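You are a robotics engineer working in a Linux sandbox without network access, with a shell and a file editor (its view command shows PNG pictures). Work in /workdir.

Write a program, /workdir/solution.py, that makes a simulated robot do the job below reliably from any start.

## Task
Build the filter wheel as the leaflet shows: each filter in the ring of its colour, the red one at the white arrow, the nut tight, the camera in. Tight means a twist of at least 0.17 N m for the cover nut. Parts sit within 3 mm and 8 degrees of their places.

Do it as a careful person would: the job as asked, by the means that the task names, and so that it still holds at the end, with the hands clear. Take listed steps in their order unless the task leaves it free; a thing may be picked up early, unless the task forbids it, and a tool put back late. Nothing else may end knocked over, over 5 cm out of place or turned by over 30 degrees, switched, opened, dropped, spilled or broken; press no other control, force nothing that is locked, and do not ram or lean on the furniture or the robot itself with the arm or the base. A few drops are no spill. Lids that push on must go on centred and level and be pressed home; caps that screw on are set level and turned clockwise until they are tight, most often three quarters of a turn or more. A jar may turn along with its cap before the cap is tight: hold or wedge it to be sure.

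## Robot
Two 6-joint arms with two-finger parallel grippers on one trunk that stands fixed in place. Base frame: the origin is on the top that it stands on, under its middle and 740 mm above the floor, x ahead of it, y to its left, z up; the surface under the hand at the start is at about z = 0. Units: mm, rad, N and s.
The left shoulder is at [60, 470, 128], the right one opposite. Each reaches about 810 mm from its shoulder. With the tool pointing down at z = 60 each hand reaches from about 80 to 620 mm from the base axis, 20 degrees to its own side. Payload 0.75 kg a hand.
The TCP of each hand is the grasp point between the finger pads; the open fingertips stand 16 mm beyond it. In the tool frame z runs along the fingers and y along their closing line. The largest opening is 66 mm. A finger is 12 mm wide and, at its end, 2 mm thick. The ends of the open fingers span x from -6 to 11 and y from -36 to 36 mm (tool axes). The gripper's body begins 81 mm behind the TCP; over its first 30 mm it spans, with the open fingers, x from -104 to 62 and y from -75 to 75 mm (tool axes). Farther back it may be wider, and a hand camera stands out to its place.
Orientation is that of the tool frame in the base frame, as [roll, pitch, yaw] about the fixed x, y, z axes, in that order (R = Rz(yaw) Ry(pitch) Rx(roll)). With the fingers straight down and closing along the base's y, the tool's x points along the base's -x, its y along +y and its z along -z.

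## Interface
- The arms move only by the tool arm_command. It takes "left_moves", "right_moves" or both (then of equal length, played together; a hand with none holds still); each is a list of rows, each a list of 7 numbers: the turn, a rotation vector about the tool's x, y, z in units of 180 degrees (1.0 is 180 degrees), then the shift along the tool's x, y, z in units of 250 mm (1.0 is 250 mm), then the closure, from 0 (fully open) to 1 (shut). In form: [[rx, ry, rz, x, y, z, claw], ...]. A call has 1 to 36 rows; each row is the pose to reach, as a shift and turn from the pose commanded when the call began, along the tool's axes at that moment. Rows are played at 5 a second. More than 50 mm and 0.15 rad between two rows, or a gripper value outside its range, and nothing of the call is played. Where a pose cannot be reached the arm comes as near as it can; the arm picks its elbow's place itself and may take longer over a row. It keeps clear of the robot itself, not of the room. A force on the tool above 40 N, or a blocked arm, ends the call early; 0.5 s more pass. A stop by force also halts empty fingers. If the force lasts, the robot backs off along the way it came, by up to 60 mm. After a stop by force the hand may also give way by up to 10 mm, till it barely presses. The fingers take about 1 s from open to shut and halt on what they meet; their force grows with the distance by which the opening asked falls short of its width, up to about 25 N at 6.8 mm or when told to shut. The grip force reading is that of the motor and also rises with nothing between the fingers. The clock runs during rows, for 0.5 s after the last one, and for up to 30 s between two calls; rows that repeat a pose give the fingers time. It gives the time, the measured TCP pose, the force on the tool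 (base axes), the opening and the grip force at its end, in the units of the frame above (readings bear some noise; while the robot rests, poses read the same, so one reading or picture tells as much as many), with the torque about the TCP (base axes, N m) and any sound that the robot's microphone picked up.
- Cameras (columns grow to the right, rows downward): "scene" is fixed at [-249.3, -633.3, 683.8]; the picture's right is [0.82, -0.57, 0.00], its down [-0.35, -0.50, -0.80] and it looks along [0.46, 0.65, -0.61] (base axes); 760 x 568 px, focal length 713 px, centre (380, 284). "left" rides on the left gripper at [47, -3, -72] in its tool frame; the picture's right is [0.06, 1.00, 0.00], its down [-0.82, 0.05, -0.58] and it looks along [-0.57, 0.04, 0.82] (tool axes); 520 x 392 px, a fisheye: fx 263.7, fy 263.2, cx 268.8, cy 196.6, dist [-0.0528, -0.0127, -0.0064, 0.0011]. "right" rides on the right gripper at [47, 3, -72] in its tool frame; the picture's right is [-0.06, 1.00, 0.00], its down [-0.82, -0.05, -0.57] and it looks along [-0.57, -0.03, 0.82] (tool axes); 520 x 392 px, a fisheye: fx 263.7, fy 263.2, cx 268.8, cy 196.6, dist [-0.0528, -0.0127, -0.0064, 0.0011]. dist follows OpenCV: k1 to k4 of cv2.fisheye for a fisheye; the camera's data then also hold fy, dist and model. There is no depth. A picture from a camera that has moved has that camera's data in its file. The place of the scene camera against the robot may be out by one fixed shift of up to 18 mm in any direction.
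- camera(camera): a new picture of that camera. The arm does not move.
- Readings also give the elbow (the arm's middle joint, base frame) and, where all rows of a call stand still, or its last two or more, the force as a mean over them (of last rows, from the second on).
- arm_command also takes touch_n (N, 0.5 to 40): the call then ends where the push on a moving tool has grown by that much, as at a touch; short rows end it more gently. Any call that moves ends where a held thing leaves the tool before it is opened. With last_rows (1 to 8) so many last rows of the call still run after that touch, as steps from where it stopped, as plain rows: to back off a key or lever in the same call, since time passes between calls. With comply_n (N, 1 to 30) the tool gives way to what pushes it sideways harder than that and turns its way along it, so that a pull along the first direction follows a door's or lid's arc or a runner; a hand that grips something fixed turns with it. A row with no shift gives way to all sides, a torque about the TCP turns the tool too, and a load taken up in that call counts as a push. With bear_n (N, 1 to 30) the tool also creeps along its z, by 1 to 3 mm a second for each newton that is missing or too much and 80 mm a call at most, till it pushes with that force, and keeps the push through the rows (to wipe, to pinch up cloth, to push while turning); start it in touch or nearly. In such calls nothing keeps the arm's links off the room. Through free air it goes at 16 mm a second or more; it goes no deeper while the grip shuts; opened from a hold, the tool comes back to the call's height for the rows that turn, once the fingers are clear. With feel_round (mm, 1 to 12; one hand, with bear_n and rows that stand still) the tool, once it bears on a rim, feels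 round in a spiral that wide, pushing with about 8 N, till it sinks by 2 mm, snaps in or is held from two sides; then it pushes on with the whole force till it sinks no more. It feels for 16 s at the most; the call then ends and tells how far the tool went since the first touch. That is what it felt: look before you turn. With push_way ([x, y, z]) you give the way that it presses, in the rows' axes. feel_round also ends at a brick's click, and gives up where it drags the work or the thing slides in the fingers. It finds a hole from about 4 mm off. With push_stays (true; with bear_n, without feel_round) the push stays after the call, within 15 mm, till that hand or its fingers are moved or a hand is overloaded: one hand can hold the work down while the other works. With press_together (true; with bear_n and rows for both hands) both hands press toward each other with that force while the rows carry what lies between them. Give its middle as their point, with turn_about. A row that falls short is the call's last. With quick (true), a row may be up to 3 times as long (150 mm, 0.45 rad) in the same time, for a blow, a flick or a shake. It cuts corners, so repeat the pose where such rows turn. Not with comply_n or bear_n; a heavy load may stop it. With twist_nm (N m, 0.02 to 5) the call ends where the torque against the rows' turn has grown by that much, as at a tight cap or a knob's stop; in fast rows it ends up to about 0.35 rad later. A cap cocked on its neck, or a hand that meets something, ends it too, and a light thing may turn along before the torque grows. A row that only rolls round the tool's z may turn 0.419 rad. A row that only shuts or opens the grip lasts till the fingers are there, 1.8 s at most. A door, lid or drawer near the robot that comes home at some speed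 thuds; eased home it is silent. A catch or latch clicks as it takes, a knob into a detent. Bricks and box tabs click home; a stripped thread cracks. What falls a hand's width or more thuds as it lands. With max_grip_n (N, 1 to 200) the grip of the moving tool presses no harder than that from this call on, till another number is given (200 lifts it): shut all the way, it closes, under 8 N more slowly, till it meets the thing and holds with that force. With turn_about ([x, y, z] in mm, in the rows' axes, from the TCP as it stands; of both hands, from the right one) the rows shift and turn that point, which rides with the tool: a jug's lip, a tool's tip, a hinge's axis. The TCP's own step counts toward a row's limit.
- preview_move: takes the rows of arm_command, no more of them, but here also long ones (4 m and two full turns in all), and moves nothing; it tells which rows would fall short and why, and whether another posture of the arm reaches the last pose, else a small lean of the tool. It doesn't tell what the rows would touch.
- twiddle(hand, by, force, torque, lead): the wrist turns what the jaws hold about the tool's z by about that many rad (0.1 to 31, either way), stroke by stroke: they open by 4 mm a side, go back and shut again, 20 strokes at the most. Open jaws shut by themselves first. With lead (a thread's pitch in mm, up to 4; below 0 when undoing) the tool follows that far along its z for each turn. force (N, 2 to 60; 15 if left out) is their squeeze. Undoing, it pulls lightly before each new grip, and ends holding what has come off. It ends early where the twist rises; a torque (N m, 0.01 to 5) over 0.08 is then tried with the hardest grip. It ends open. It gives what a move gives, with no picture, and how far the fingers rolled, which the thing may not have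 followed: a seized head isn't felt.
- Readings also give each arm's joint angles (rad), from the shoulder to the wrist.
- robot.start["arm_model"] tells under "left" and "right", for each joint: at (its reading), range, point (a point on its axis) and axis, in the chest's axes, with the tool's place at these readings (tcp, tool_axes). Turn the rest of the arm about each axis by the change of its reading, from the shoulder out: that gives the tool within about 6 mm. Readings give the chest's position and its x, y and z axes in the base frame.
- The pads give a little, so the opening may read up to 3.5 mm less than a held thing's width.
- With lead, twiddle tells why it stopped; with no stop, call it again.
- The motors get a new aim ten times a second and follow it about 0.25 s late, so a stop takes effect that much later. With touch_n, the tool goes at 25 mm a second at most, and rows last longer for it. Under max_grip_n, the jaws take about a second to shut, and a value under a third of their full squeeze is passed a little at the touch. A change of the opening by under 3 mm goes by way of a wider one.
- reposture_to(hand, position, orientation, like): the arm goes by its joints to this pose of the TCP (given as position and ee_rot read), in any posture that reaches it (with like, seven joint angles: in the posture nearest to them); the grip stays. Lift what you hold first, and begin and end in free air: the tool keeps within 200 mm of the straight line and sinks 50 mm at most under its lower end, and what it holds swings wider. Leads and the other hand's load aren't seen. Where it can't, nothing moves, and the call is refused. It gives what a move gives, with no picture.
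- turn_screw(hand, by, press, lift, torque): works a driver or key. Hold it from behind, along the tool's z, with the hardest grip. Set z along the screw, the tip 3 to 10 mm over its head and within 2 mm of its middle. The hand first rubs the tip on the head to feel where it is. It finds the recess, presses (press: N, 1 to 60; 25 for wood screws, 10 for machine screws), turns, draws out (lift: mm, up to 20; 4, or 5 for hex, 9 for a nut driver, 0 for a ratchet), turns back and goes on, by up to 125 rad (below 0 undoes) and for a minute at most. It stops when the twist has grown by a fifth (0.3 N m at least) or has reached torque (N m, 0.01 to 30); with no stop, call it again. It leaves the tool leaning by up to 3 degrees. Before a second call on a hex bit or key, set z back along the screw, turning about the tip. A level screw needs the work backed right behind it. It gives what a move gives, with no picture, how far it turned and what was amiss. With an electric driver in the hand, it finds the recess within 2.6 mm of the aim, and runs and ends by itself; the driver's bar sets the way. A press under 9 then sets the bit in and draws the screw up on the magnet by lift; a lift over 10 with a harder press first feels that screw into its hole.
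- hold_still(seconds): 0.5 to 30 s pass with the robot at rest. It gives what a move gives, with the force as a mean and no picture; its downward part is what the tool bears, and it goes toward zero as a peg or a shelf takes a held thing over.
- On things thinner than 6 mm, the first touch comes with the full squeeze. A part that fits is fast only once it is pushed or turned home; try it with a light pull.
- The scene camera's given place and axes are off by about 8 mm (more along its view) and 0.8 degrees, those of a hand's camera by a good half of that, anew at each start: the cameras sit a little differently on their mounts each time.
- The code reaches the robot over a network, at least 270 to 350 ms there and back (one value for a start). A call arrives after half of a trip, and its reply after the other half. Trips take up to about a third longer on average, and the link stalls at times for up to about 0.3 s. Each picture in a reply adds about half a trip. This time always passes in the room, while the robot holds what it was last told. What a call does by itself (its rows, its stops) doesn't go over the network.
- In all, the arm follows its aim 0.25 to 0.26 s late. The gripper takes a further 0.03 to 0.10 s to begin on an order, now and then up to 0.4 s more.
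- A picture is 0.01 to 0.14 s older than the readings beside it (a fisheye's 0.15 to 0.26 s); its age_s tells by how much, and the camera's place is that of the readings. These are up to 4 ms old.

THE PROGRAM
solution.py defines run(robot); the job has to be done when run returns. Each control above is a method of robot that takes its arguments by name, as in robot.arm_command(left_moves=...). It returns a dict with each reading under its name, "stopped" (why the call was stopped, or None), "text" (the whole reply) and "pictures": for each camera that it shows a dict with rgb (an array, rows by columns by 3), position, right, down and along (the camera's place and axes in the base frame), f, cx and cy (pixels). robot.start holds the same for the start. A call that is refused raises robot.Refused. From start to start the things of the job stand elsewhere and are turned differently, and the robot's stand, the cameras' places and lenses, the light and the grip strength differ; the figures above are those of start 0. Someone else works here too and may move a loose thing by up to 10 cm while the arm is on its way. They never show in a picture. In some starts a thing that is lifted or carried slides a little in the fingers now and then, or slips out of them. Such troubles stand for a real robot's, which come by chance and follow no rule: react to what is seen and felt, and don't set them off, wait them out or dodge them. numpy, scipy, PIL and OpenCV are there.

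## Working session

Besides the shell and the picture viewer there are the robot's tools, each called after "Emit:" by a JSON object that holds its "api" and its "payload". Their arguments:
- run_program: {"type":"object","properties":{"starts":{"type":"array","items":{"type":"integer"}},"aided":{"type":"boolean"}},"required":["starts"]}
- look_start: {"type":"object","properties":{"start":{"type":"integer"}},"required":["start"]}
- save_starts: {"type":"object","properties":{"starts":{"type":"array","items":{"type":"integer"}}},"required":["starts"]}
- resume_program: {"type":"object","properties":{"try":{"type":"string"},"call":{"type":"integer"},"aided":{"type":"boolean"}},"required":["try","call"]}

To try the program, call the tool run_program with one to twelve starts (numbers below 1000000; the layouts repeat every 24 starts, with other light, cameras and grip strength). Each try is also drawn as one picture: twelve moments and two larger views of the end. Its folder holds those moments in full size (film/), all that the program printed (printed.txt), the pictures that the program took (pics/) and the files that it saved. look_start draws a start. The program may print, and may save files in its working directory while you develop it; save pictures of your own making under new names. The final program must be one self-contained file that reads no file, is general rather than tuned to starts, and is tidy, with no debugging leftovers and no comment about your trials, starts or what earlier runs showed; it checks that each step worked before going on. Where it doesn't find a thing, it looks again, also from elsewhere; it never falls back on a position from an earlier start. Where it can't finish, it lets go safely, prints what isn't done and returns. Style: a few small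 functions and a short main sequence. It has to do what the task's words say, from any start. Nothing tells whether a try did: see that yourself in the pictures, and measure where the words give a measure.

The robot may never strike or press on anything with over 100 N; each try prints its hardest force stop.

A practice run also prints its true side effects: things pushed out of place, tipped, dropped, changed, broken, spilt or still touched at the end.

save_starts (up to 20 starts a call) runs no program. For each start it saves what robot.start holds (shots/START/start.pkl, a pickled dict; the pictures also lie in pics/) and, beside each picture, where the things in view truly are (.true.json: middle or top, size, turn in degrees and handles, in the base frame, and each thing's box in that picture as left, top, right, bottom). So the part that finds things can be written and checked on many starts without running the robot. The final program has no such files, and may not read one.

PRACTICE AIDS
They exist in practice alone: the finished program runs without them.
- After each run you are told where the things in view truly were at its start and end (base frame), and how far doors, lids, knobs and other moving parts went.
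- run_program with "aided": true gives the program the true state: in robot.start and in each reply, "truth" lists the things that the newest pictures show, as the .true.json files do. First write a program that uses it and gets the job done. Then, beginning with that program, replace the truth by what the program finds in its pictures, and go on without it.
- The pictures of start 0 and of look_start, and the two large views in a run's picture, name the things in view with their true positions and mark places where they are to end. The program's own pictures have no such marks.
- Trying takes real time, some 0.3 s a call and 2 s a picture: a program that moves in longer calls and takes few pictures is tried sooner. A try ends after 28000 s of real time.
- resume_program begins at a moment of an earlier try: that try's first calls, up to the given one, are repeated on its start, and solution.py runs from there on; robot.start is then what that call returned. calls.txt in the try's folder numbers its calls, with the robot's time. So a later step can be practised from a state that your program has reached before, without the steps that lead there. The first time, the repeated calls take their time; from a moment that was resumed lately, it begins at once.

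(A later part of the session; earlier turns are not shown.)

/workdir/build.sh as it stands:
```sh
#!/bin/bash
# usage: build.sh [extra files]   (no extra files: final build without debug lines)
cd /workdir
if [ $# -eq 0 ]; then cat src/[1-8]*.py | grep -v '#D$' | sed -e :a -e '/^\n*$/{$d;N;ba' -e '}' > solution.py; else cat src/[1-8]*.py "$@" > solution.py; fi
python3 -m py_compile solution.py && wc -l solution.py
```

Emit:
{"api": "run_program", "payload": {"starts": [135,136,137,138,139,140], "aided": true}}

```text
start 135: the program ran to its end; ended at 739 s after 386 calls; force stops 0; side effects: wheel cover is still touched; picture: runs/039_start135/film.png
truly, at the start (base frame, mm): filter disc middle [285.0, 127.0, 20.0], turned -40.0 degrees; red filter middle [269.0, 400.0, 6.0], turned -73.0 degrees; yellow filter middle [193.0, 195.0, 15.0], turned -90.0 degrees; green filter middle [308.0, 271.0, 15.0], turned -22.0 degrees; blue filter middle [253.0, 238.0, 15.0], turned -90.0 degrees; purple filter middle [440.0, 223.0, 6.0], turned -171.0 degrees; wheel cover middle [269.0, -218.0, 25.0], turned -90.0 degrees; planet camera middle [418.0, -281.0, 19.0], turned 93.0 degrees; cover nut middle [225.0, -348.0, 17.0], turned 164.0 degrees; filter wheel leaflet middle [488.0, -36.0, 133.0], turned -90.0 degrees; wheel housing middle [264.0, -40.0, 39.0], turned -90.0 degrees; filter wheel board middle [265.0, -40.0, 5.0], turned -90.0 degrees; yellow plug middle [377.0, -466.0, 7.0], turned -90.0 degrees; yellow lead middle [263.0, -498.0, 3.0]
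truly, at the end (base frame, mm): filter disc middle [266.0, -39.0, 28.0], turned -90.0 degrees; red filter middle [224.0, -39.0, 25.0], turned -53.0 degrees; yellow filter middle [253.0, -79.0, 25.0], turned -125.0 degrees; green filter middle [300.0, -65.0, 25.0], turned -57.0 degrees; blue filter middle [300.0, -15.0, 25.0], turned -178.0 degrees; purple filter middle [253.0, 0.0, 25.0], turned -147.0 degrees; wheel cover middle [269.0, -218.0, 25.0], turned -90.0 degrees; planet camera middle [418.0, -281.0, 19.0], turned 93.0 degrees; cover nut middle [225.0, -348.0, 17.0], turned 164.0 degrees; wheel housing middle [265.0, -39.0, 39.0], turned -90.0 degrees; filter wheel board middle [265.0, -40.0, 5.0], turned -90.0 degrees; yellow plug middle [377.0, -466.0, 7.0], turned -90.0 degrees; filter wheel leaflet middle [488.0, -36.0, 133.0], turned -90.0 degrees; yellow lead middle [263.0, -498.0, 3.0]; yellow plug middle [377.0, -530.0, 7.0], turned -90.0 degrees; red plug middle [376.0, -591.0, 7.0], turned -90.0 degrees
EXC ^^^^^^^^^^^^^^
  File "solution.py", line 1453, in insert
    if part.name == "cover": raise KeyError("end of test")
                             ^^^^^^^^^^^^^^^^^^^^^^^^^^^^^
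KeyError: 'end of test'

start 136: the program ran to its end; ended at 687 s after 370 calls; force stops 0; side effects: wheel cover is still touched; picture: runs/039_start136/film.png
truly, at the start (base frame, mm): filter disc middle [285.0, 128.0, 20.0], turned -40.0 degrees; red filter middle [218.0, 307.0, 15.0], turned -121.0 degrees; yellow filter middle [193.0, 195.0, 15.0], turned -90.0 degrees; green filter middle [475.0, 198.0, 6.0], turned -42.0 degrees; blue filter middle [264.0, 252.0, 15.0], turned -69.0 degrees; purple filter middle [465.0, 273.0, 6.0], turned 75.0 degrees; wheel cover middle [229.0, -223.0, 25.0], turned -77.0 degrees; planet camera middle [303.0, -456.0, 21.0], turned 168.0 degrees; cover nut middle [231.0, -368.0, 17.0], turned 15.0 degrees; wheel housing middle [265.0, -40.0, 39.0], turned -90.0 degrees; filter wheel board middle [265.0, -40.0, 5.0], turned -90.0 degrees; filter wheel leaflet middle [506.0, -96.0, 133.0], turned -90.0 degrees; yellow plug middle [378.0, -466.0, 7.0], turned -90.0 degrees; yellow lead middle [263.0, -498.0, 3.0]
truly, at the end (base frame, mm): filter disc middle [265.0, -40.0, 28.0], turned -90.0 degrees; red filter middle [223.0, -41.0, 25.0], turned -98.0 degrees; yellow filter middle [252.0, -81.0, 25.0], turned -109.0 degrees; green filter middle [299.0, -65.0, 25.0], turned 23.0 degrees; blue filter middle [299.0, -16.0, 25.0], turned -48.0 degrees; purple filter middle [251.0, -1.0, 25.0], turned -7.0 degrees; wheel cover middle [229.0, -223.0, 25.0], turned -77.0 degrees; planet camera middle [303.0, -456.0, 21.0], turned 168.0 degrees; cover nut middle [231.0, -368.0, 17.0], turned 15.0 degrees; wheel housing middle [265.0, -40.0, 39.0], turned -90.0 degrees; filter wheel board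 middle [265.0, -40.0, 5.0], turned -90.0 degrees; yellow lead middle [263.0, -498.0, 3.0]; yellow plug middle [378.0, -466.0, 7.0], turned -90.0 degrees; filter wheel leaflet middle [506.0, -96.0, 133.0], turned -90.0 degrees; yellow plug middle [378.0, -530.0, 7.0], turned -90.0 degrees; red plug middle [376.0, -591.0, 7.0], turned -90.0 degrees
EXC ^^^^^^^^^^^^^^
  File "solution.py", line 1453, in insert
    if part.name == "cover": raise KeyError("end of test")
                             ^^^^^^^^^^^^^^^^^^^^^^^^^^^^^
KeyError: 'end of test'

start 137: the program ran to its end; ended at 732 s after 392 calls; force stops 0; side effects: wheel cover is still touched; picture: runs/039_start137/film.png
truly, at the start (base frame, mm): filter disc middle [285.0, 128.0, 20.0], turned -40.0 degrees; red filter middle [222.0, 312.0, 15.0], turned 135.0 degrees; yellow filter middle [154.0, 212.0, 11.0], turned -141.0 degrees; green filter middle [419.0, 258.0, 6.0], turned -32.0 degrees; blue filter middle [253.0, 238.0, 15.0], turned -90.0 degrees; purple filter middle [319.0, 309.0, 15.0], turned 54.0 degrees; wheel cover middle [188.0, -229.0, 25.0], turned -180.0 degrees; planet camera middle [397.0, -279.0, 30.0], turned -180.0 degrees; cover nut middle [210.0, -345.0, 17.0], turned -90.0 degrees; filter wheel leaflet middle [492.0, -22.0, 133.0], turned -90.0 degrees; wheel housing middle [265.0, -40.0, 39.0], turned -90.0 degrees; filter wheel board middle [265.0, -40.0, 5.0], turned -90.0 degrees; yellow plug middle [378.0, -466.0, 7.0], turned -90.0 degrees
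truly, at the end (base frame, mm): filter disc middle [266.0, -40.0, 28.0], turned -89.0 degrees; red filter middle [224.0, -41.0, 25.0], turned -105.0 degrees; yellow filter middle [253.0, -81.0, 25.0], turned -68.0 degrees; green filter middle [300.0, -65.0, 25.0], turned 0.0 degrees; blue filter middle [299.0, -16.0, 25.0], turned -159.0 degrees; purple filter middle [253.0, -1.0, 25.0], turned -23.0 degrees; wheel cover middle [187.0, -229.0, 25.0], turned -180.0 degrees; planet camera middle [397.0, -279.0, 30.0], turned -180.0 degrees; cover nut middle [210.0, -345.0, 17.0], turned -90.0 degrees; wheel housing middle [265.0, -40.0, 39.0], turned -90.0 degrees; filter wheel board middle [265.0, -40.0, 5.0], turned -90.0 degrees; yellow lead middle [263.0, -498.0, 3.0]; yellow plug middle [378.0, -466.0, 7.0], turned -90.0 degrees; filter wheel leaflet middle [492.0, -22.0, 133.0], turned -90.0 degrees; yellow plug middle [378.0, -530.0, 7.0], turned -90.0 degrees; red lead middle [263.0, -623.0, 3.0]
EXC ^^^^^^^^^^^^^^
  File "solution.py", line 1453, in insert
    if part.name == "cover": raise KeyError("end of test")
                             ^^^^^^^^^^^^^^^^^^^^^^^^^^^^^
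KeyError: 'end of test'

start 138: the program ran to its end; ended at 704 s after 380 calls; force stops 0; side effects: wheel cover is still touched; picture: runs/039_start138/film.png
truly, at the start (base frame, mm): filter disc middle [285.0, 127.0, 20.0], turned -40.0 degrees; red filter middle [203.0, 285.0, 15.0], turned -90.0 degrees; yellow filter middle [193.0, 195.0, 15.0], turned -90.0 degrees; green filter middle [410.0, 290.0, 6.0], turned -64.0 degrees; blue filter middle [253.0, 238.0, 15.0], turned -90.0 degrees; purple filter middle [260.0, 333.0, 11.0], turned 114.0 degrees; wheel cover middle [129.0, -250.0, 22.0], turned 176.0 degrees; planet camera middle [290.0, -394.0, 39.0], turned -7.0 degrees; cover nut middle [198.0, -399.0, 17.0], turned -60.0 degrees; filter wheel leaflet middle [503.0, -46.0, 133.0], turned -89.0 degrees; wheel housing middle [264.0, -40.0, 39.0], turned -90.0 degrees; filter wheel board middle [265.0, -40.0, 5.0], turned -90.0 degrees; yellow plug middle [377.0, -466.0, 7.0], turned -90.0 degrees; yellow plug middle [377.0, -530.0, 7.0], turned -90.0 degrees; yellow lead middle [263.0, -498.0, 3.0]; red plug middle [376.0, -591.0, 7.0], turned -90.0 degrees
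truly, at the end (base frame, mm): filter disc middle [266.0, -41.0, 28.0], turned -90.0 degrees; red filter middle [223.0, -41.0, 25.0], turned -54.0 degrees; yellow filter middle [253.0, -81.0, 25.0], turned -119.0 degrees; green filter middle [300.0, -66.0, 25.0], turned -129.0 degrees; blue filter middle [300.0, -17.0, 25.0], turned -148.0 degrees; purple filter middle [253.0, -2.0, 25.0], turned -148.0 degrees; wheel cover middle [130.0, -251.0, 22.0], turned 176.0 degrees; planet camera middle [290.0, -394.0, 39.0], turned -7.0 degrees; cover nut middle [198.0, -399.0, 17.0], turned -60.0 degrees; wheel housing middle [265.0, -41.0, 39.0], turned -90.0 degrees; filter wheel board middle [265.0, -40.0, 5.0], turned -90.0 degrees; yellow lead middle [263.0, -498.0, 3.0]; yellow plug middle [377.0, -466.0, 7.0], turned -90.0 degrees; yellow plug middle [377.0, -530.0, 7.0], turned -90.0 degrees; red lead middle [263.0, -623.0, 3.0]; filter wheel leaflet middle [503.0, -46.0, 133.0], turned -89.0 degrees
EXC ^^^^^^^^^^^^^^
  File "solution.py", line 1453, in insert
    if part.name == "cover": raise KeyError("end of test")
                             ^^^^^^^^^^^^^^^^^^^^^^^^^^^^^
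KeyError: 'end of test'

start 139: the program ran to its end; ended at 754 s after 398 calls; force stops 0; side effects: wheel cover is still touched; picture: runs/039_start139/film.png
truly, at the start (base frame, mm): filter disc middle [285.0, 128.0, 20.0], turned -40.0 degrees; red filter middle [116.0, 235.0, 6.0], turned 153.0 degrees; yellow filter middle [71.0, 145.0, 6.0], turned -96.0 degrees; green filter middle [320.0, 240.0, 15.0], turned -90.0 degrees; blue filter middle [253.0, 238.0, 15.0], turned -90.0 degrees; purple filter middle [217.0, 296.0, 15.0], turned 159.0 degrees; wheel cover middle [269.0, -218.0, 25.0], turned -90.0 degrees; planet camera middle [395.0, -352.0, 30.0], turned 162.0 degrees; cover nut middle [213.0, -375.0, 17.0], turned -62.0 degrees; filter wheel leaflet middle [488.0, -62.0, 133.0], turned -90.0 degrees; wheel housing middle [265.0, -40.0, 39.0], turned -90.0 degrees; filter wheel board middle [265.0, -40.0, 5.0], turned -90.0 degrees; yellow plug middle [378.0, -466.0, 7.0], turned -90.0 degrees; yellow lead middle [263.0, -498.0, 3.0]
truly, at the end (base frame, mm): filter disc middle [266.0, -40.0, 28.0], turned -89.0 degrees; red filter middle [224.0, -40.0, 25.0], turned -77.0 degrees; yellow filter middle [254.0, -80.0, 25.0], turned -56.0 degrees; green filter middle [300.0, -64.0, 25.0], turned -98.0 degrees; blue filter middle [299.0, -15.0, 25.0], turned -175.0 degrees; purple filter middle [252.0, -1.0, 25.0], turned -170.0 degrees; wheel cover middle [269.0, -217.0, 25.0], turned -90.0 degrees; planet camera middle [395.0, -352.0, 30.0], turned 162.0 degrees; cover nut middle [213.0, -375.0, 17.0], turned -62.0 degrees; wheel housing middle [265.0, -40.0, 39.0], turned -90.0 degrees; filter wheel board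 middle [265.0, -40.0, 5.0], turned -90.0 degrees; filter wheel leaflet middle [488.0, -62.0, 133.0], turned -90.0 degrees; yellow plug middle [378.0, -466.0, 7.0], turned -90.0 degrees; yellow lead middle [263.0, -498.0, 3.0]; yellow plug middle [378.0, -530.0, 7.0], turned -90.0 degrees; red plug middle [376.0, -591.0, 7.0], turned -90.0 degrees
Trying again: the red part is no longer where it was
EXC ^^^^^^^^^^^^^^
  File "solution.py", line 1453, in insert
    if part.name == "cover": raise KeyError("end of test")
                             ^^^^^^^^^^^^^^^^^^^^^^^^^^^^^
KeyError: 'end of test'

start 140: the program ran to its end; ended at 696 s after 368 calls; force stops 0; side effects: wheel cover is still touched; picture: runs/039_start140/film.png
truly, at the start (base frame, mm): filter disc middle [285.0, 227.0, 20.0], turned -40.0 degrees; red filter middle [262.0, 511.0, 6.0], turned -60.0 degrees; yellow filter middle [57.0, 273.0, 6.0], turned -136.0 degrees; green filter middle [320.0, 340.0, 15.0], turned -90.0 degrees; blue filter middle [253.0, 338.0, 15.0], turned -90.0 degrees; purple filter middle [263.0, 395.0, 15.0], turned 54.0 degrees; wheel cover middle [269.0, -118.0, 25.0], turned -90.0 degrees; planet camera middle [262.0, -349.0, 20.0], turned -171.0 degrees; cover nut middle [182.0, -268.0, 17.0], turned -87.0 degrees; wheel housing middle [264.0, 60.0, 39.0], turned -90.0 degrees; filter wheel board middle [265.0, 60.0, 5.0], turned -90.0 degrees; filter wheel leaflet middle [496.0, 192.0, 133.0], turned -93.0 degrees; yellow plug middle [377.0, -366.0, 7.0], turned -90.0 degrees; yellow lead middle [263.0, -398.0, 3.0]
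truly, at the end (base frame, mm): filter disc middle [265.0, 59.0, 28.0], turned -90.0 degrees; red filter middle [222.0, 60.0, 25.0], turned 155.0 degrees; yellow filter middle [251.0, 19.0, 25.0], turned -117.0 degrees; green filter middle [298.0, 34.0, 25.0], turned -88.0 degrees; blue filter middle [298.0, 84.0, 25.0], turned -63.0 degrees; purple filter middle [251.0, 99.0, 25.0], turned 29.0 degrees; wheel cover middle [269.0, -118.0, 25.0], turned -90.0 degrees; planet camera middle [262.0, -349.0, 20.0], turned -171.0 degrees; cover nut middle [182.0, -268.0, 17.0], turned -87.0 degrees; wheel housing middle [264.0, 60.0, 39.0], turned -90.0 degrees; filter wheel board middle [265.0, 60.0, 5.0], turned -90.0 degrees; yellow plug middle [377.0, -366.0, 7.0], turned -90.0 degrees; yellow lead middle [263.0, -398.0, 3.0]; filter wheel leaflet middle [496.0, 192.0, 133.0], turned -93.0 degrees
EXC ^^^^^^^^^^^^^^
  File "solution.py", line 1453, in insert
    if part.name == "cover": raise KeyError("end of test")
                             ^^^^^^^^^^^^^^^^^^^^^^^^^^^^^
KeyError: 'end of test'
```

```bash
cd /workdir && for d in runs/039*; do echo "== $d"; grep "STAGED\|===== disc\|find disc\|UNSEATED\|in hand disc\|TROUBLE" $d/log.txt | cut -c1-150 | tail -9;  echo $(grep "review disc" $d/log.txt | sed 's/.*yaw \([0-9.]*\).*/\1/'); done
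```

```text
== runs/039_start135
  77  193 STAGED {'off': np.float64(0.12217304763960307), 'n': np.int64(4)}
  91  225 in hand disc 0.81 [ 0.1 -0.4 -0.   0.   0.  -0. ] open 19.2
  93  227 in hand disc 0.74 [-0.1 -0.  -0.   0.1 -0.2  0. ] open 19.2
  96  232 in hand disc 0.78 [ 0.1 -0.   0.   0.   0.  -0. ] open 19.2
 296  554   UNSEATED disc True
 296  554 ===== disc 2
 301  569 find disc [257.2 -39.2  19.6] 0.74 err [-1.9 -0.8  0.5] tilt 0.6/0 4 | err [-2.1 -0.9  0.1] tilt 0.1/0 | err [-2.1 -0.9  0.2] tilt 0.2/0 | e
 315  604 in hand disc 0.64 [ 1.1  0.2 -0.4  0.4 -0.7 -0. ] open 19.2
 316  604 in hand disc 0.64 [-0.  -0.  -0.  -0.  -0.1  0. ] open 19.2
0.1 0.1 0.1 0.0 7.2 0.5 0.1 0.4
== runs/039_start136
  77  186 STAGED {'off': np.float64(0.07853981633974483), 'n': np.int64(5)}
  88  211 in hand disc 0.77 [ 1.  -0.1 -0.   0.2  0.2  0.4] open 19.3
  90  213 in hand disc 0.74 [-0.  -0.  -0.  -0.  -0.1 -0. ] open 19.3
  93  218 in hand disc 0.76 [ 0.1  0.   0.  -0.   0.1  0. ] open 19.3
 323  591   UNSEATED disc True
 323  591 ===== disc 2
 328  606 find disc [273.  -40.1  20.6] 0.77 err [-0.4 -0.5  0.4] tilt 1.0/0 4 | err [-0.4 -0.5  0.6] tilt 1.1/0 | err [-0.4 -0.5  0.5] tilt 1.1/0 | e
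 338  631 in hand disc 0.64 [ 0.2  0.4 -0.7  0.1  0.3 -0. ] open 19.3
 339  631 in hand disc 0.66 [-0.   0.1 -0.  -0.   0.1  0. ] open 19.3
0.1 0.1 0.3 0.4 0.3 4.8 0.3 0.1
== runs/039_start137
  77  187 STAGED {'off': np.float64(0.12217304763960307), 'n': np.int64(2)}
  91  217 in hand disc 0.84 [ 0.6  0.  -0.2 -0.1  0.2  0.1] open 19.4
  93  219 in hand disc 0.81 [-0.  -0.  -0.   0.1 -0.1  0. ] open 19.4
  96  224 in hand disc 0.81 [ 0.1  0.   0.  -0.1  0.1 -0. ] open 19.4
 197  381   UNSEATED disc True
 197  381 ===== disc 2
 202  396 find disc [268.8 -41.5  19.7] 0.84 err [-1.9 -0.2  1.5] tilt 0.2/0 4 | err [-1.8 -0.2  1.2] tilt 0.3/0 | err [-1.9 -0.2  1.2] tilt 0.3/0 | e
 211  421 in hand disc 0.78 [-0.   0.9 -0.9 -0.5 -0.7 -0.1] open 19.4
 212  421 in hand disc 0.77 [-0.  0.  0.  0.  0. -0.] open 19.4
0.4 0.4 7.3 0.3 0.8 0.7 0.5 0.6
== runs/039_start138
  77  186 STAGED {'off': np.float64(-0.07853981633974483), 'n': np.int64(5)}
  86  210 in hand disc 0.81 [ 0.3 -0.5 -1.1 -0.   0.1 -0.1] open 19.5
  88  212 in hand disc 0.78 [-0.1 -0.  -0.   0.  -0.3  0. ] open 19.5
  91  217 in hand disc 0.77 [ 0.  -0.   0.1  0.1  0.1  0.1] open 19.5
 324  594   UNSEATED disc True
 324  594 ===== disc 2
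 329  610 find disc [271.4 -42.7  19.8] 0.77 err [-1.  -0.6  0.7] tilt 0.4/0 4 | err [-1.  -0.6  1. ] tilt 0.6/0 | err [-1.  -0.6  0.9] tilt 0.6/0 | e
 340  637 in hand disc 0.60 [-0.1 -0.5 -1.2  0.2  0.4  0.1] open 18.9
 341  637 in hand disc 0.61 [ 0. -0.  0.  0.  0. -0.] open 18.9
0.0 0.2 0.1 0.1 0.1 4.4 0.5 0.7
== runs/039_start139
  86  213 in hand disc 0.79 [-0.3  0.2 -0.4  0.3  0.2 -0.3] open 19.4
  88  215 in hand disc 0.78 [-0.1 -0.1 -0.   0.1 -0.3  0. ] open 19.4
  91  220 in hand disc 0.73 [ 0.1  0.  -0.  -0.   0.1 -0. ] open 19.4
 202  395   UNSEATED disc True
 202  395 ===== disc 2
 207  410 find disc [265.1 -39.1  19.4] 0.83 err [-0.5 -0.3  0.8] tilt 0.2/0 4 | err [-0.4 -0.3  1. ] tilt 0.4/0 | err [-0.4 -0.3  1. ] tilt 0.4/0 | e
 222  445 in hand disc 0.82 [-1.   0.5 -0.3  0.2 -0.3 -0.3] open 19.4
 223  445 in hand disc 0.82 [ 0.   0.   0.1  0.   0.2 -0. ] open 19.4
 336  634 TROUBLE the red part is no longer where it was
0.7 0.7 7.7 1.2 1.5 1.2 1.6 1.1
== runs/039_start140
  77  190 STAGED {'off': np.float64(0.12217304763960307), 'n': np.int64(5)}
  87  214 in hand disc 0.84 [-0.9  0.2 -1.1 -0.2 -0.2 -0.1] open 19.5
  89  216 in hand disc 0.76 [-0.  -0.  -0.  -0.  -0.1 -0. ] open 19.5
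  92  221 in hand disc 0.81 [ 0. -0. -0.  0.  0.  0.] open 19.5
 310  583   UNSEATED disc True
 310  583 ===== disc 2
 314  591 find disc [267.6  62.4  20.5] 0.75 err [-0.9  0.2  1.4] tilt 0.8/0 4 | err [-0.5  0.3  1.4] tilt 0.6/0 | err [-0.6  0.3  1.6] tilt 0.4/0 | e
 329  624 in hand disc 0.65 [-0.  -0.  -0.3 -0.1 -0.2 -0.2] open 19.1
 330  624 in hand disc 0.66 [-0.  -0.   0.1  0.1  0.   0. ] open 19.1
0.1 0.1 0.0 0.1 0.1 7.0 0.2 0.2
```

```bash
cd /workdir && rm -rf src_039 && cp -r src src_039 && ./build.sh dbg.py
```

```text
1441 solution.py
```

Emit:
{"api": "run_program", "payload": {"starts": [159,160,161,162,163,164,165,166,167,156]}}

```text
start 159: the program ran to its end; ended at 1271 s after 671 calls; force stops 0; side effects: none; picture: runs/040_start159/film.png
truly, at the start (base frame, mm): filter disc middle [285.0, 127.0, 20.0], turned -40.0 degrees; red filter middle [269.0, 400.0, 6.0], turned -73.0 degrees; yellow filter middle [193.0, 195.0, 15.0], turned -90.0 degrees; green filter middle [308.0, 271.0, 15.0], turned -22.0 degrees; blue filter middle [253.0, 238.0, 15.0], turned -90.0 degrees; purple filter middle [440.0, 223.0, 6.0], turned -171.0 degrees; wheel cover middle [269.0, -218.0, 25.0], turned -90.0 degrees; planet camera middle [418.0, -281.0, 19.0], turned 93.0 degrees; cover nut middle [225.0, -348.0, 17.0], turned 164.0 degrees; filter wheel leaflet middle [488.0, -36.0, 133.0], turned -90.0 degrees; wheel housing middle [264.0, -40.0, 39.0], turned -90.0 degrees; filter wheel board middle [265.0, -40.0, 5.0], turned -90.0 degrees; yellow plug middle [377.0, -466.0, 7.0], turned -90.0 degrees; yellow lead middle [263.0, -498.0, 3.0]; yellow plug middle [377.0, -530.0, 7.0], turned -90.0 degrees; red plug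 middle [376.0, -591.0, 7.0], turned -90.0 degrees
truly, at the end (base frame, mm): filter disc middle [268.0, -35.0, 28.0], turned -91.0 degrees; red filter middle [226.0, -35.0, 25.0], turned -42.0 degrees; yellow filter middle [255.0, -75.0, 25.0], turned -160.0 degrees; green filter middle [301.0, -60.0, 25.0], turned -49.0 degrees; blue filter middle [302.0, -11.0, 25.0], turned 11.0 degrees; purple filter middle [255.0, 5.0, 25.0], turned 91.0 degrees; wheel cover middle [278.0, -35.0, 41.0], turned -90.0 degrees; planet camera middle [227.0, -35.0, 74.0], turned -26.0 degrees; cover nut middle [268.0, -36.0, 63.0], turned 160.0 degrees; yellow plug middle [377.0, -466.0, 7.0], turned -90.0 degrees; yellow plug middle [377.0, -530.0, 7.0], turned -90.0 degrees; red plug middle [376.0, -591.0, 7.0], turned -90.0 degrees; yellow lead middle [263.0, -498.0, 3.0]; red plug middle [376.0, -655.0, 7.0], turned -90.0 degrees; red lead middle [263.0, -623.0, 3.0]; green plug middle [378.0, -716.0, 7.0], turned -90.0 degrees
Trying again: the purple part is no longer where it was
Trying again: the left hand was stopped in row 8 (left hand): the held thing left the tool; the commanded pose is now the measured one
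The filter wheel is built.

start 160: the program ran to its end; ended at 1104 s after 618 calls; force stops 0; side effects: none; picture: runs/040_start160/film.png
truly, at the start (base frame, mm): filter disc middle [285.0, 127.0, 20.0], turned -40.0 degrees; red filter middle [218.0, 307.0, 15.0], turned -121.0 degrees; yellow filter middle [193.0, 195.0, 15.0], turned -90.0 degrees; green filter middle [475.0, 198.0, 6.0], turned -42.0 degrees; blue filter middle [264.0, 252.0, 15.0], turned -69.0 degrees; purple filter middle [465.0, 273.0, 6.0], turned 75.0 degrees; wheel cover middle [229.0, -223.0, 25.0], turned -77.0 degrees; planet camera middle [303.0, -456.0, 21.0], turned 168.0 degrees; cover nut middle [231.0, -368.0, 17.0], turned 15.0 degrees; filter wheel leaflet middle [506.0, -96.0, 133.0], turned -90.0 degrees; wheel housing middle [264.0, -40.0, 39.0], turned -90.0 degrees; filter wheel board middle [265.0, -40.0, 5.0], turned -90.0 degrees; yellow plug middle [378.0, -466.0, 7.0], turned -90.0 degrees; yellow lead middle [263.0, -498.0, 3.0]; yellow plug middle [377.0, -530.0, 7.0], turned -90.0 degrees; red plug middle [376.0, -591.0, 7.0], turned -90.0 degrees
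truly, at the end (base frame, mm): filter disc middle [267.0, -38.0, 28.0], turned -90.0 degrees; red filter middle [225.0, -39.0, 25.0], turned -121.0 degrees; yellow filter middle [254.0, -78.0, 25.0], turned -135.0 degrees; green filter middle [301.0, -63.0, 25.0], turned 10.0 degrees; blue filter middle [301.0, -14.0, 25.0], turned -119.0 degrees; purple filter middle [254.0, 2.0, 25.0], turned 42.0 degrees; wheel cover middle [276.0, -38.0, 41.0], turned -90.0 degrees; planet camera middle [225.0, -38.0, 74.0], turned 156.0 degrees; cover nut middle [266.0, -38.0, 63.0], turned -12.0 degrees; yellow plug middle [378.0, -466.0, 7.0], turned -90.0 degrees; yellow plug middle [377.0, -530.0, 7.0], turned -90.0 degrees; yellow lead middle [263.0, -498.0, 3.0]; red plug middle [376.0, -591.0, 7.0], turned -90.0 degrees; red plug middle [376.0, -655.0, 7.0], turned -90.0 degrees; red lead middle [263.0, -623.0, 3.0]; green plug middle [378.0, -716.0, 7.0], turned -90.0 degrees
The filter wheel is built.

start 161: the program ran to its end; ended at 1213 s after 699 calls; force stops 0; side effects: none; picture: runs/040_start161/film.png
truly, at the start (base frame, mm): filter disc middle [285.0, 127.0, 20.0], turned -40.0 degrees; red filter middle [222.0, 312.0, 15.0], turned 135.0 degrees; yellow filter middle [154.0, 212.0, 11.0], turned -141.0 degrees; green filter middle [419.0, 257.0, 6.0], turned -32.0 degrees; blue filter middle [253.0, 238.0, 15.0], turned -90.0 degrees; purple filter middle [319.0, 309.0, 15.0], turned 53.0 degrees; wheel cover middle [188.0, -229.0, 25.0], turned -180.0 degrees; planet camera middle [397.0, -279.0, 30.0], turned -180.0 degrees; cover nut middle [210.0, -345.0, 17.0], turned -90.0 degrees; filter wheel leaflet middle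 [492.0, -22.0, 133.0], turned -90.0 degrees; wheel housing middle [264.0, -40.0, 39.0], turned -90.0 degrees; filter wheel board middle [265.0, -40.0, 5.0], turned -90.0 degrees; yellow plug middle [377.0, -466.0, 7.0], turned -90.0 degrees; yellow lead middle [263.0, -498.0, 3.0]; yellow plug middle [377.0, -530.0, 7.0], turned -90.0 degrees
truly, at the end (base frame, mm): filter disc middle [266.0, -36.0, 28.0], turned -91.0 degrees; red filter middle [223.0, -36.0, 25.0], turned 58.0 degrees; yellow filter middle [252.0, -77.0, 25.0], turned -75.0 degrees; green filter middle [300.0, -62.0, 25.0], turned -21.0 degrees; blue filter middle [300.0, -13.0, 25.0], turned -57.0 degrees; purple filter middle [253.0, 3.0, 25.0], turned 17.0 degrees; wheel cover middle [275.0, -36.0, 41.0], turned -90.0 degrees; planet camera middle [224.0, -35.0, 74.0], turned -91.0 degrees; cover nut middle [266.0, -37.0, 63.0], turned -94.0 degrees; yellow plug middle [377.0, -466.0, 7.0], turned -90.0 degrees; yellow plug middle [377.0, -530.0, 7.0], turned -90.0 degrees; yellow lead middle [263.0, -498.0, 3.0]; red plug middle [376.0, -591.0, 7.0], turned -90.0 degrees; red plug middle [376.0, -655.0, 7.0], turned -90.0 degrees; red lead middle [263.0, -623.0, 3.0]; green plug middle [378.0, -716.0, 7.0], turned -90.0 degrees
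Trying again: the camera part does not go onto its seat
The filter wheel is built.

start 162: the program ran to its end; ended at 1045 s after 579 calls; force stops 0; side effects: none; picture: runs/040_start162/film.png
truly, at the start (base frame, mm): filter disc middle [285.0, 128.0, 20.0], turned -40.0 degrees; red filter middle [203.0, 285.0, 15.0], turned -90.0 degrees; yellow filter middle [193.0, 195.0, 15.0], turned -90.0 degrees; green filter middle [410.0, 290.0, 6.0], turned -64.0 degrees; blue filter middle [253.0, 238.0, 15.0], turned -90.0 degrees; purple filter middle [260.0, 334.0, 11.0], turned 114.0 degrees; wheel cover middle [129.0, -250.0, 22.0], turned 177.0 degrees; planet camera middle [290.0, -394.0, 39.0], turned -7.0 degrees; cover nut middle [198.0, -399.0, 17.0], turned -60.0 degrees; filter wheel leaflet middle [503.0, -46.0, 133.0], turned -89.0 degrees; wheel housing middle [265.0, -40.0, 39.0], turned -90.0 degrees; filter wheel board middle [265.0, -40.0, 5.0], turned -90.0 degrees; yellow plug middle [378.0, -466.0, 7.0], turned -90.0 degrees; yellow lead middle [263.0, -498.0, 3.0]; yellow plug middle [378.0, -530.0, 7.0], turned -90.0 degrees; red plug middle [376.0, -591.0, 7.0], turned -90.0 degrees
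truly, at the end (base frame, mm): filter disc middle [266.0, -38.0, 28.0], turned -90.0 degrees; red filter middle [224.0, -38.0, 25.0], turned -111.0 degrees; yellow filter middle [253.0, -78.0, 25.0], turned -134.0 degrees; green filter middle [299.0, -63.0, 25.0], turned -81.0 degrees; blue filter middle [300.0, -14.0, 25.0], turned 161.0 degrees; purple filter middle [253.0, 2.0, 25.0], turned -159.0 degrees; wheel cover middle [275.0, -38.0, 41.0], turned -90.0 degrees; planet camera middle [224.0, -37.0, 74.0], turned 18.0 degrees; cover nut middle [266.0, -39.0, 63.0], turned -67.0 degrees; yellow plug middle [378.0, -466.0, 7.0], turned -90.0 degrees; yellow plug middle [378.0, -530.0, 7.0], turned -90.0 degrees; yellow lead middle [263.0, -498.0, 3.0]; red plug middle [376.0, -591.0, 7.0], turned -90.0 degrees; red plug middle [376.0, -655.0, 7.0], turned -90.0 degrees; red lead middle [263.0, -623.0, 3.0]; green plug middle [378.0, -716.0, 7.0], turned -90.0 degrees
The filter wheel is built.

start 163: the program ran to its end; ended at 1118 s after 606 calls; force stops 0; side effects: none; picture: runs/040_start163/film.png
truly, at the start (base frame, mm): filter disc middle [285.0, 128.0, 20.0], turned -40.0 degrees; red filter middle [116.0, 235.0, 6.0], turned 153.0 degrees; yellow filter middle [71.0, 145.0, 6.0], turned -96.0 degrees; green filter middle [320.0, 240.0, 15.0], turned -90.0 degrees; blue filter middle [253.0, 238.0, 15.0], turned -90.0 degrees; purple filter middle [217.0, 296.0, 15.0], turned 159.0 degrees; wheel cover middle [269.0, -218.0, 25.0], turned -90.0 degrees; planet camera middle [395.0, -352.0, 30.0], turned 162.0 degrees; cover nut middle [213.0, -375.0, 17.0], turned -62.0 degrees; filter wheel leaflet middle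 [488.0, -62.0, 133.0], turned -90.0 degrees; wheel housing middle [265.0, -40.0, 39.0], turned -90.0 degrees; filter wheel board middle [265.0, -40.0, 5.0], turned -90.0 degrees; yellow plug middle [378.0, -466.0, 7.0], turned -90.0 degrees; yellow lead middle [263.0, -498.0, 3.0]; yellow plug middle [378.0, -530.0, 7.0], turned -90.0 degrees; red plug middle [376.0, -591.0, 7.0], turned -90.0 degrees
truly, at the end (base frame, mm): filter disc middle [267.0, -36.0, 28.0], turned -90.0 degrees; red filter middle [225.0, -37.0, 25.0], turned 43.0 degrees; yellow filter middle [254.0, -77.0, 25.0], turned -67.0 degrees; green filter middle [300.0, -61.0, 25.0], turned -107.0 degrees; blue filter middle [301.0, -12.0, 25.0], turned -56.0 degrees; purple filter middle [254.0, 3.0, 25.0], turned 81.0 degrees; wheel cover middle [276.0, -35.0, 41.0], turned -90.0 degrees; planet camera middle [225.0, -35.0, 74.0], turned -107.0 degrees; cover nut middle [267.0, -36.0, 63.0], turned -51.0 degrees; yellow plug middle [378.0, -466.0, 7.0], turned -90.0 degrees; yellow plug middle [378.0, -530.0, 7.0], turned -90.0 degrees; yellow lead middle [263.0, -498.0, 3.0]; red plug middle [376.0, -591.0, 7.0], turned -90.0 degrees; red plug middle [376.0, -655.0, 7.0], turned -90.0 degrees; red lead middle [263.0, -623.0, 3.0]; green plug middle [378.0, -716.0, 7.0], turned -90.0 degrees
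The filter wheel is built.

start 164: the program ran to its end; ended at 1101 s after 596 calls; force stops 0; side effects: none; picture: runs/040_start164/film.png
truly, at the start (base frame, mm): filter disc middle [285.0, 227.0, 20.0], turned -40.0 degrees; red filter middle [262.0, 511.0, 6.0], turned -60.0 degrees; yellow filter middle [57.0, 273.0, 6.0], turned -136.0 degrees; green filter middle [320.0, 340.0, 15.0], turned -90.0 degrees; blue filter middle [253.0, 338.0, 15.0], turned -90.0 degrees; purple filter middle [263.0, 395.0, 15.0], turned 54.0 degrees; wheel cover middle [269.0, -118.0, 25.0], turned -90.0 degrees; planet camera middle [262.0, -349.0, 20.0], turned -171.0 degrees; cover nut middle [182.0, -268.0, 17.0], turned -87.0 degrees; red plug middle [376.0, -491.0, 7.0], turned -90.0 degrees; yellow plug middle [377.0, -430.0, 7.0], turned -90.0 degrees; red plug middle [376.0, -555.0, 7.0], turned -90.0 degrees; yellow plug middle [377.0, -366.0, 7.0], turned -90.0 degrees; green plug middle [378.0, -616.0, 7.0], turned -90.0 degrees; red lead middle [263.0, -523.0, 3.0]; filter wheel leaflet middle [496.0, 192.0, 133.0], turned -93.0 degrees
truly, at the end (base frame, mm): filter disc middle [267.0, 60.0, 28.0], turned -90.0 degrees; red filter middle [225.0, 60.0, 25.0], turned 151.0 degrees; yellow filter middle [254.0, 20.0, 25.0], turned -111.0 degrees; green filter middle [301.0, 35.0, 25.0], turned -173.0 degrees; blue filter middle [301.0, 85.0, 25.0], turned 163.0 degrees; purple filter middle [254.0, 100.0, 25.0], turned -4.0 degrees; wheel cover middle [275.0, 60.0, 41.0], turned -90.0 degrees; planet camera middle [223.0, 60.0, 74.0], turned -85.0 degrees; cover nut middle [266.0, 60.0, 63.0], turned -70.0 degrees; red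 plug middle [376.0, -491.0, 7.0], turned -90.0 degrees; yellow plug middle [377.0, -430.0, 7.0], turned -90.0 degrees; red plug middle [376.0, -555.0, 7.0], turned -90.0 degrees; yellow plug middle [377.0, -366.0, 7.0], turned -90.0 degrees; red lead middle [263.0, -523.0, 3.0]; yellow lead middle [263.0, -398.0, 3.0]; green plug middle [378.0, -616.0, 7.0], turned -90.0 degrees
The filter wheel is built.

start 165: the program ran to its end; ended at 1067 s after 571 calls; force stops 0; side effects: none; picture: runs/040_start165/film.png
truly, at the start (base frame, mm): filter disc middle [285.0, 177.0, 20.0], turned -40.0 degrees; red filter middle [219.0, 379.0, 12.0], turned 35.0 degrees; yellow filter middle [156.0, 252.0, 11.0], turned 69.0 degrees; green filter middle [320.0, 290.0, 15.0], turned -90.0 degrees; blue filter middle [253.0, 288.0, 15.0], turned -90.0 degrees; purple filter middle [420.0, 440.0, 6.0], turned 41.0 degrees; wheel cover middle [269.0, -168.0, 25.0], turned -90.0 degrees; planet camera middle [309.0, -393.0, 19.0], turned -177.0 degrees; cover nut middle [194.0, -339.0, 17.0], turned 143.0 degrees; filter wheel leaflet middle [508.0, -10.0, 133.0], turned -91.0 degrees; wheel housing middle [264.0, 10.0, 39.0], turned -90.0 degrees; filter wheel board middle [265.0, 10.0, 5.0], turned -90.0 degrees; yellow plug middle [377.0, -416.0, 7.0], turned -85.0 degrees; yellow lead middle [263.0, -449.0, 3.0]
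truly, at the end (base frame, mm): filter disc middle [263.0, 11.0, 28.0], turned -91.0 degrees; red filter middle [220.0, 12.0, 25.0], turned -45.0 degrees; yellow filter middle [249.0, -28.0, 25.0], turned 111.0 degrees; green filter middle [296.0, -14.0, 25.0], turned 124.0 degrees; blue filter middle [297.0, 35.0, 25.0], turned 138.0 degrees; purple filter middle [250.0, 51.0, 25.0], turned -5.0 degrees; wheel cover middle [271.0, 12.0, 41.0], turned -92.0 degrees; planet camera middle [220.0, 14.0, 74.0], turned 146.0 degrees; cover nut middle [262.0, 11.0, 63.0], turned 135.0 degrees; yellow plug middle [377.0, -480.0, 7.0], turned -90.0 degrees; yellow plug middle [377.0, -416.0, 7.0], turned -85.0 degrees; red plug middle [376.0, -541.0, 7.0], turned -90.0 degrees; yellow lead middle [263.0, -449.0, 3.0]; red plug middle [376.0, -605.0, 7.0], turned -90.0 degrees; red lead middle [263.0, -573.0, 3.0]; green plug middle [378.0, -666.0, 7.0], turned -90.0 degrees
The filter wheel is built.

start 166: the program ran to its end; ended at 1055 s after 601 calls; force stops 0; side effects: none; picture: runs/040_start166/film.png
truly, at the start (base frame, mm): filter disc middle [285.0, 127.0, 20.0], turned -40.0 degrees; red filter middle [188.0, 308.0, 15.0], turned -135.0 degrees; yellow filter middle [96.0, 23.0, 6.0], turned 8.0 degrees; green filter middle [320.0, 240.0, 15.0], turned -90.0 degrees; blue filter middle [253.0, 238.0, 15.0], turned -90.0 degrees; purple filter middle [249.0, 367.0, 6.0], turned -63.0 degrees; wheel cover middle [269.0, -218.0, 25.0], turned -90.0 degrees; planet camera middle [334.0, -337.0, 39.0], turned 20.0 degrees; cover nut middle [203.0, -375.0, 17.0], turned 145.0 degrees; wheel housing middle [265.0, -40.0, 39.0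], turned -90.0 degrees; filter wheel board middle [265.0, -40.0, 5.0], turned -90.0 degrees; filter wheel leaflet middle [496.0, -59.0, 133.0], turned -90.0 degrees; yellow plug middle [377.0, -466.0, 7.0], turned -90.0 degrees; yellow lead middle [263.0, -498.0, 3.0]; yellow plug middle [377.0, -530.0, 7.0], turned -90.0 degrees
truly, at the end (base frame, mm): filter disc middle [267.0, -35.0, 28.0], turned -93.0 degrees; red filter middle [224.0, -34.0, 25.0], turned -109.0 degrees; yellow filter middle [251.0, -75.0, 25.0], turned 55.0 degrees; green filter middle [299.0, -62.0, 25.0], turned -111.0 degrees; blue filter middle [302.0, -13.0, 25.0], turned -151.0 degrees; purple filter middle [256.0, 5.0, 25.0], turned -89.0 degrees; wheel cover middle [276.0, -36.0, 41.0], turned -91.0 degrees; planet camera middle [224.0, -35.0, 74.0], turned 33.0 degrees; cover nut middle [266.0, -36.0, 63.0], turned 105.0 degrees; yellow plug middle [377.0, -466.0, 7.0], turned -90.0 degrees; yellow plug middle [377.0, -530.0, 7.0], turned -90.0 degrees; yellow lead middle [263.0, -498.0, 3.0]; red plug middle [376.0, -591.0, 7.0], turned -90.0 degrees; red plug middle [376.0, -655.0, 7.0], turned -90.0 degrees; red lead middle [263.0, -623.0, 3.0]; green plug middle [378.0, -716.0, 7.0], turned -90.0 degrees
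The filter wheel is built.

start 167: the program ran to its end; ended at 1101 s after 596 calls; force stops 0; side effects: none; picture: runs/040_start167/film.png
truly, at the start (base frame, mm): filter disc middle [285.0, 127.0, 20.0], turned -40.0 degrees; red filter middle [167.0, 325.0, 13.0], turned 10.0 degrees; yellow filter middle [107.0, 171.0, 6.0], turned 117.0 degrees; green filter middle [320.0, 240.0, 15.0], turned -90.0 degrees; blue filter middle [253.0, 238.0, 15.0], turned -90.0 degrees; purple filter middle [239.0, 325.0, 13.0], turned 130.0 degrees; wheel cover middle [99.0, -202.0, 20.0], turned 87.0 degrees; planet camera middle [331.0, -327.0, 39.0], turned -138.0 degrees; cover nut middle [183.0, -329.0, 17.0], turned -153.0 degrees; filter wheel leaflet middle [501.0, -161.0, 133.0], turned -88.0 degrees; wheel housing middle [264.0, -40.0, 39.0], turned -90.0 degrees; filter wheel board middle [265.0, -40.0, 5.0], turned -90.0 degrees; yellow plug middle [377.0, -466.0, 7.0], turned -90.0 degrees; yellow lead middle [263.0, -498.0, 3.0]; yellow plug middle [377.0, -530.0, 7.0], turned -90.0 degrees
truly, at the end (base frame, mm): filter disc middle [267.0, -39.0, 28.0], turned -89.0 degrees; red filter middle [224.0, -40.0, 25.0], turned -134.0 degrees; yellow filter middle [254.0, -80.0, 25.0], turned 117.0 degrees; green filter middle [300.0, -63.0, 25.0], turned -111.0 degrees; blue filter middle [300.0, -14.0, 25.0], turned -165.0 degrees; purple filter middle [253.0, 0.0, 25.0], turned -4.0 degrees; wheel cover middle [275.0, -39.0, 41.0], turned -90.0 degrees; planet camera middle [224.0, -38.0, 74.0], turned -124.0 degrees; cover nut middle [266.0, -39.0, 63.0], turned 178.0 degrees; yellow plug middle [377.0, -466.0, 7.0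], turned -90.0 degrees; yellow plug middle [377.0, -530.0, 7.0], turned -90.0 degrees; red plug middle [376.0, -591.0, 7.0], turned -90.0 degrees; yellow lead middle [263.0, -498.0, 3.0]; red plug middle [376.0, -655.0, 7.0], turned -90.0 degrees; red lead middle [263.0, -623.0, 3.0]; green plug middle [378.0, -716.0, 7.0], turned -90.0 degrees
Trying again: the nut slips out of the fingers
The filter wheel is built.

start 156: the program ran to its end; ended at 1214 s after 646 calls; force stops 0; side effects: none; picture: runs/040_start156/film.png
truly, at the start (base frame, mm): filter disc middle [285.0, 178.0, 20.0], turned -40.0 degrees; red filter middle [190.0, 377.0, 12.0], turned -54.0 degrees; yellow filter middle [193.0, 245.0, 15.0], turned -90.0 degrees; green filter middle [487.0, 281.0, 6.0], turned -52.0 degrees; blue filter middle [253.0, 288.0, 15.0], turned -90.0 degrees; purple filter middle [307.0, 349.0, 15.0], turned 83.0 degrees; wheel cover middle [192.0, -164.0, 25.0], turned -178.0 degrees; planet camera middle [293.0, -331.0, 39.0], turned -115.0 degrees; cover nut middle [219.0, -364.0, 12.0], turned 3.0 degrees; filter wheel leaflet middle [494.0, 12.0, 133.0], turned -89.0 degrees; wheel housing middle [264.0, 10.0, 39.0], turned -90.0 degrees; filter wheel board middle [265.0, 10.0, 5.0], turned -90.0 degrees; yellow plug middle [378.0, -416.0, 7.0], turned -90.0 degrees; yellow lead middle [263.0, -448.0, 3.0]; yellow plug middle [378.0, -480.0, 7.0], turned -90.0 degrees
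truly, at the end (base frame, mm): filter disc middle [267.0, 12.0, 28.0], turned -90.0 degrees; red filter middle [224.0, 12.0, 25.0], turned -12.0 degrees; yellow filter middle [254.0, -28.0, 25.0], turned -102.0 degrees; green filter middle [301.0, -13.0, 25.0], turned 38.0 degrees; blue filter middle [301.0, 36.0, 25.0], turned 172.0 degrees; purple filter middle [254.0, 51.0, 25.0], turned 57.0 degrees; wheel cover middle [276.0, 12.0, 41.0], turned -90.0 degrees; planet camera middle [225.0, 12.0, 74.0], turned -92.0 degrees; cover nut middle [266.0, 11.0, 63.0], turned 12.0 degrees; yellow plug middle [378.0, -480.0, 7.0], turned -90.0 degrees; yellow plug middle [378.0, -416.0, 7.0], turned -90.0 degrees; red plug middle [376.0, -541.0, 7.0], turned -90.0 degrees; yellow lead middle [263.0, -448.0, 3.0]; red plug middle [376.0, -605.0, 7.0], turned -90.0 degrees; red lead middle [263.0, -573.0, 3.0]; green plug middle [378.0, -666.0, 7.0], turned -90.0 degrees
The filter wheel is built.
```

```bash
cd /workdir; cat nutlog.py; python3 nutlog.py runs/040* | cut -c1-220; for d in runs/040*; do echo $(basename $d) $(grep "review disc" $d/log.txt | sed 's/.*yaw \([0-9.]*\).*/\1/'); done
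```

```text
import sys,re
for d in sys.argv[1:]:
    L=open(d+'/log.txt').read().split('\n'); strokes=[[]]; g=0
    for l in L:
        m=re.search(r'turned (\S+) twist (\S+) \[(.*?)\] (\S+) (\S+) (\S+)',l)
        if m: strokes[-1].append((float(m[1]),float(m[2]),m[6]!='None',float(m[4]),float(m[3].split(',')[2]))); g=m[5]
        if re.search(r'^\s*\d+\s+\d+ stroke',l): strokes.append([])
    strokes=[s for s in strokes if s]
    free=sorted(t for s in strokes if max(x[1] for x in s)<0.16 for a,t,st,o,f in s if not st)
    if not free: continue
    print(d[5:],'grip',g,'free %.2f/%.2f/%.2f'%(free[0],free[len(free)//2],free[-1]),' || '.join(' '.join('%.2f:%d%s'%(a,100*t,'*'*st) for a,t,st,o,f in s[-6:])+' F%.0f'%s[-1][4] for s in strokes if max(x[1] for x in s)>=0.16))
040_start156 grip 33.3 free 0.05/0.09/0.12 -2.60:-21* -2.54:32 -2.45:44 F6
040_start159 grip 25.6 free 0.02/0.05/0.11 -1.31:5 0.19:3 1.29:-20* 1.34:35 F7
040_start160 grip 32.0 free 0.04/0.09/0.13 -1.62:-13* -1.55:28 -1.46:39 F3
040_start161 grip 28.6 free 0.04/0.09/0.14 -2.24:-21* -2.18:30 -2.10:37 F5
040_start162 grip 32.9 free 0.03/0.06/0.10 -1.58:-19* -1.51:39 F6
040_start163 grip 21.2 free 0.02/0.06/0.13 -2.01:-23* -1.95:23 -1.86:37 F5
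040_start164 grip 30.2 free 0.05/0.07/0.10 -2.52:-17* -2.45:33 F8
040_start165 grip 33.5 free 0.03/0.06/0.09 -1.31:6 0.18:8 1.05:-17* 1.12:37 F8
040_start166 grip 32.1 free 0.04/0.07/0.12 -1.55:-28* -1.50:35 F4
040_start167 grip 21.1 free 0.03/0.07/0.12 -2.19:24 -2.09:24 -1.99:7 -1.70:-25* -1.63:31 -1.54:4 F5
040_start156 0.1 0.1 0.1 0.1 0.0 0.1 0.3
040_start159 0.1 0.4 0.3 0.3 0.4 0.4 0.1 0.2
040_start160 0.0 0.2 0.2 0.4 0.4 0.7 0.5
040_start161 0.1 0.0 0.0 0.0 0.1 0.2 0.4
040_start162 0.1 0.1 0.1 0.1 0.2 0.1 0.3
040_start163 0.0 0.1 0.1 0.2 0.4 0.7 0.4
040_start164 0.0 0.0 0.1 0.0 0.0 0.1 0.4
040_start165 0.5 0.5 0.2 0.4 0.8 0.7 0.5
040_start166 0.0 0.0 0.9 0.8 1.0 1.1 1.5
040_start167 0.1 0.2 0.3 0.9 1.0 0.8 0.5
```

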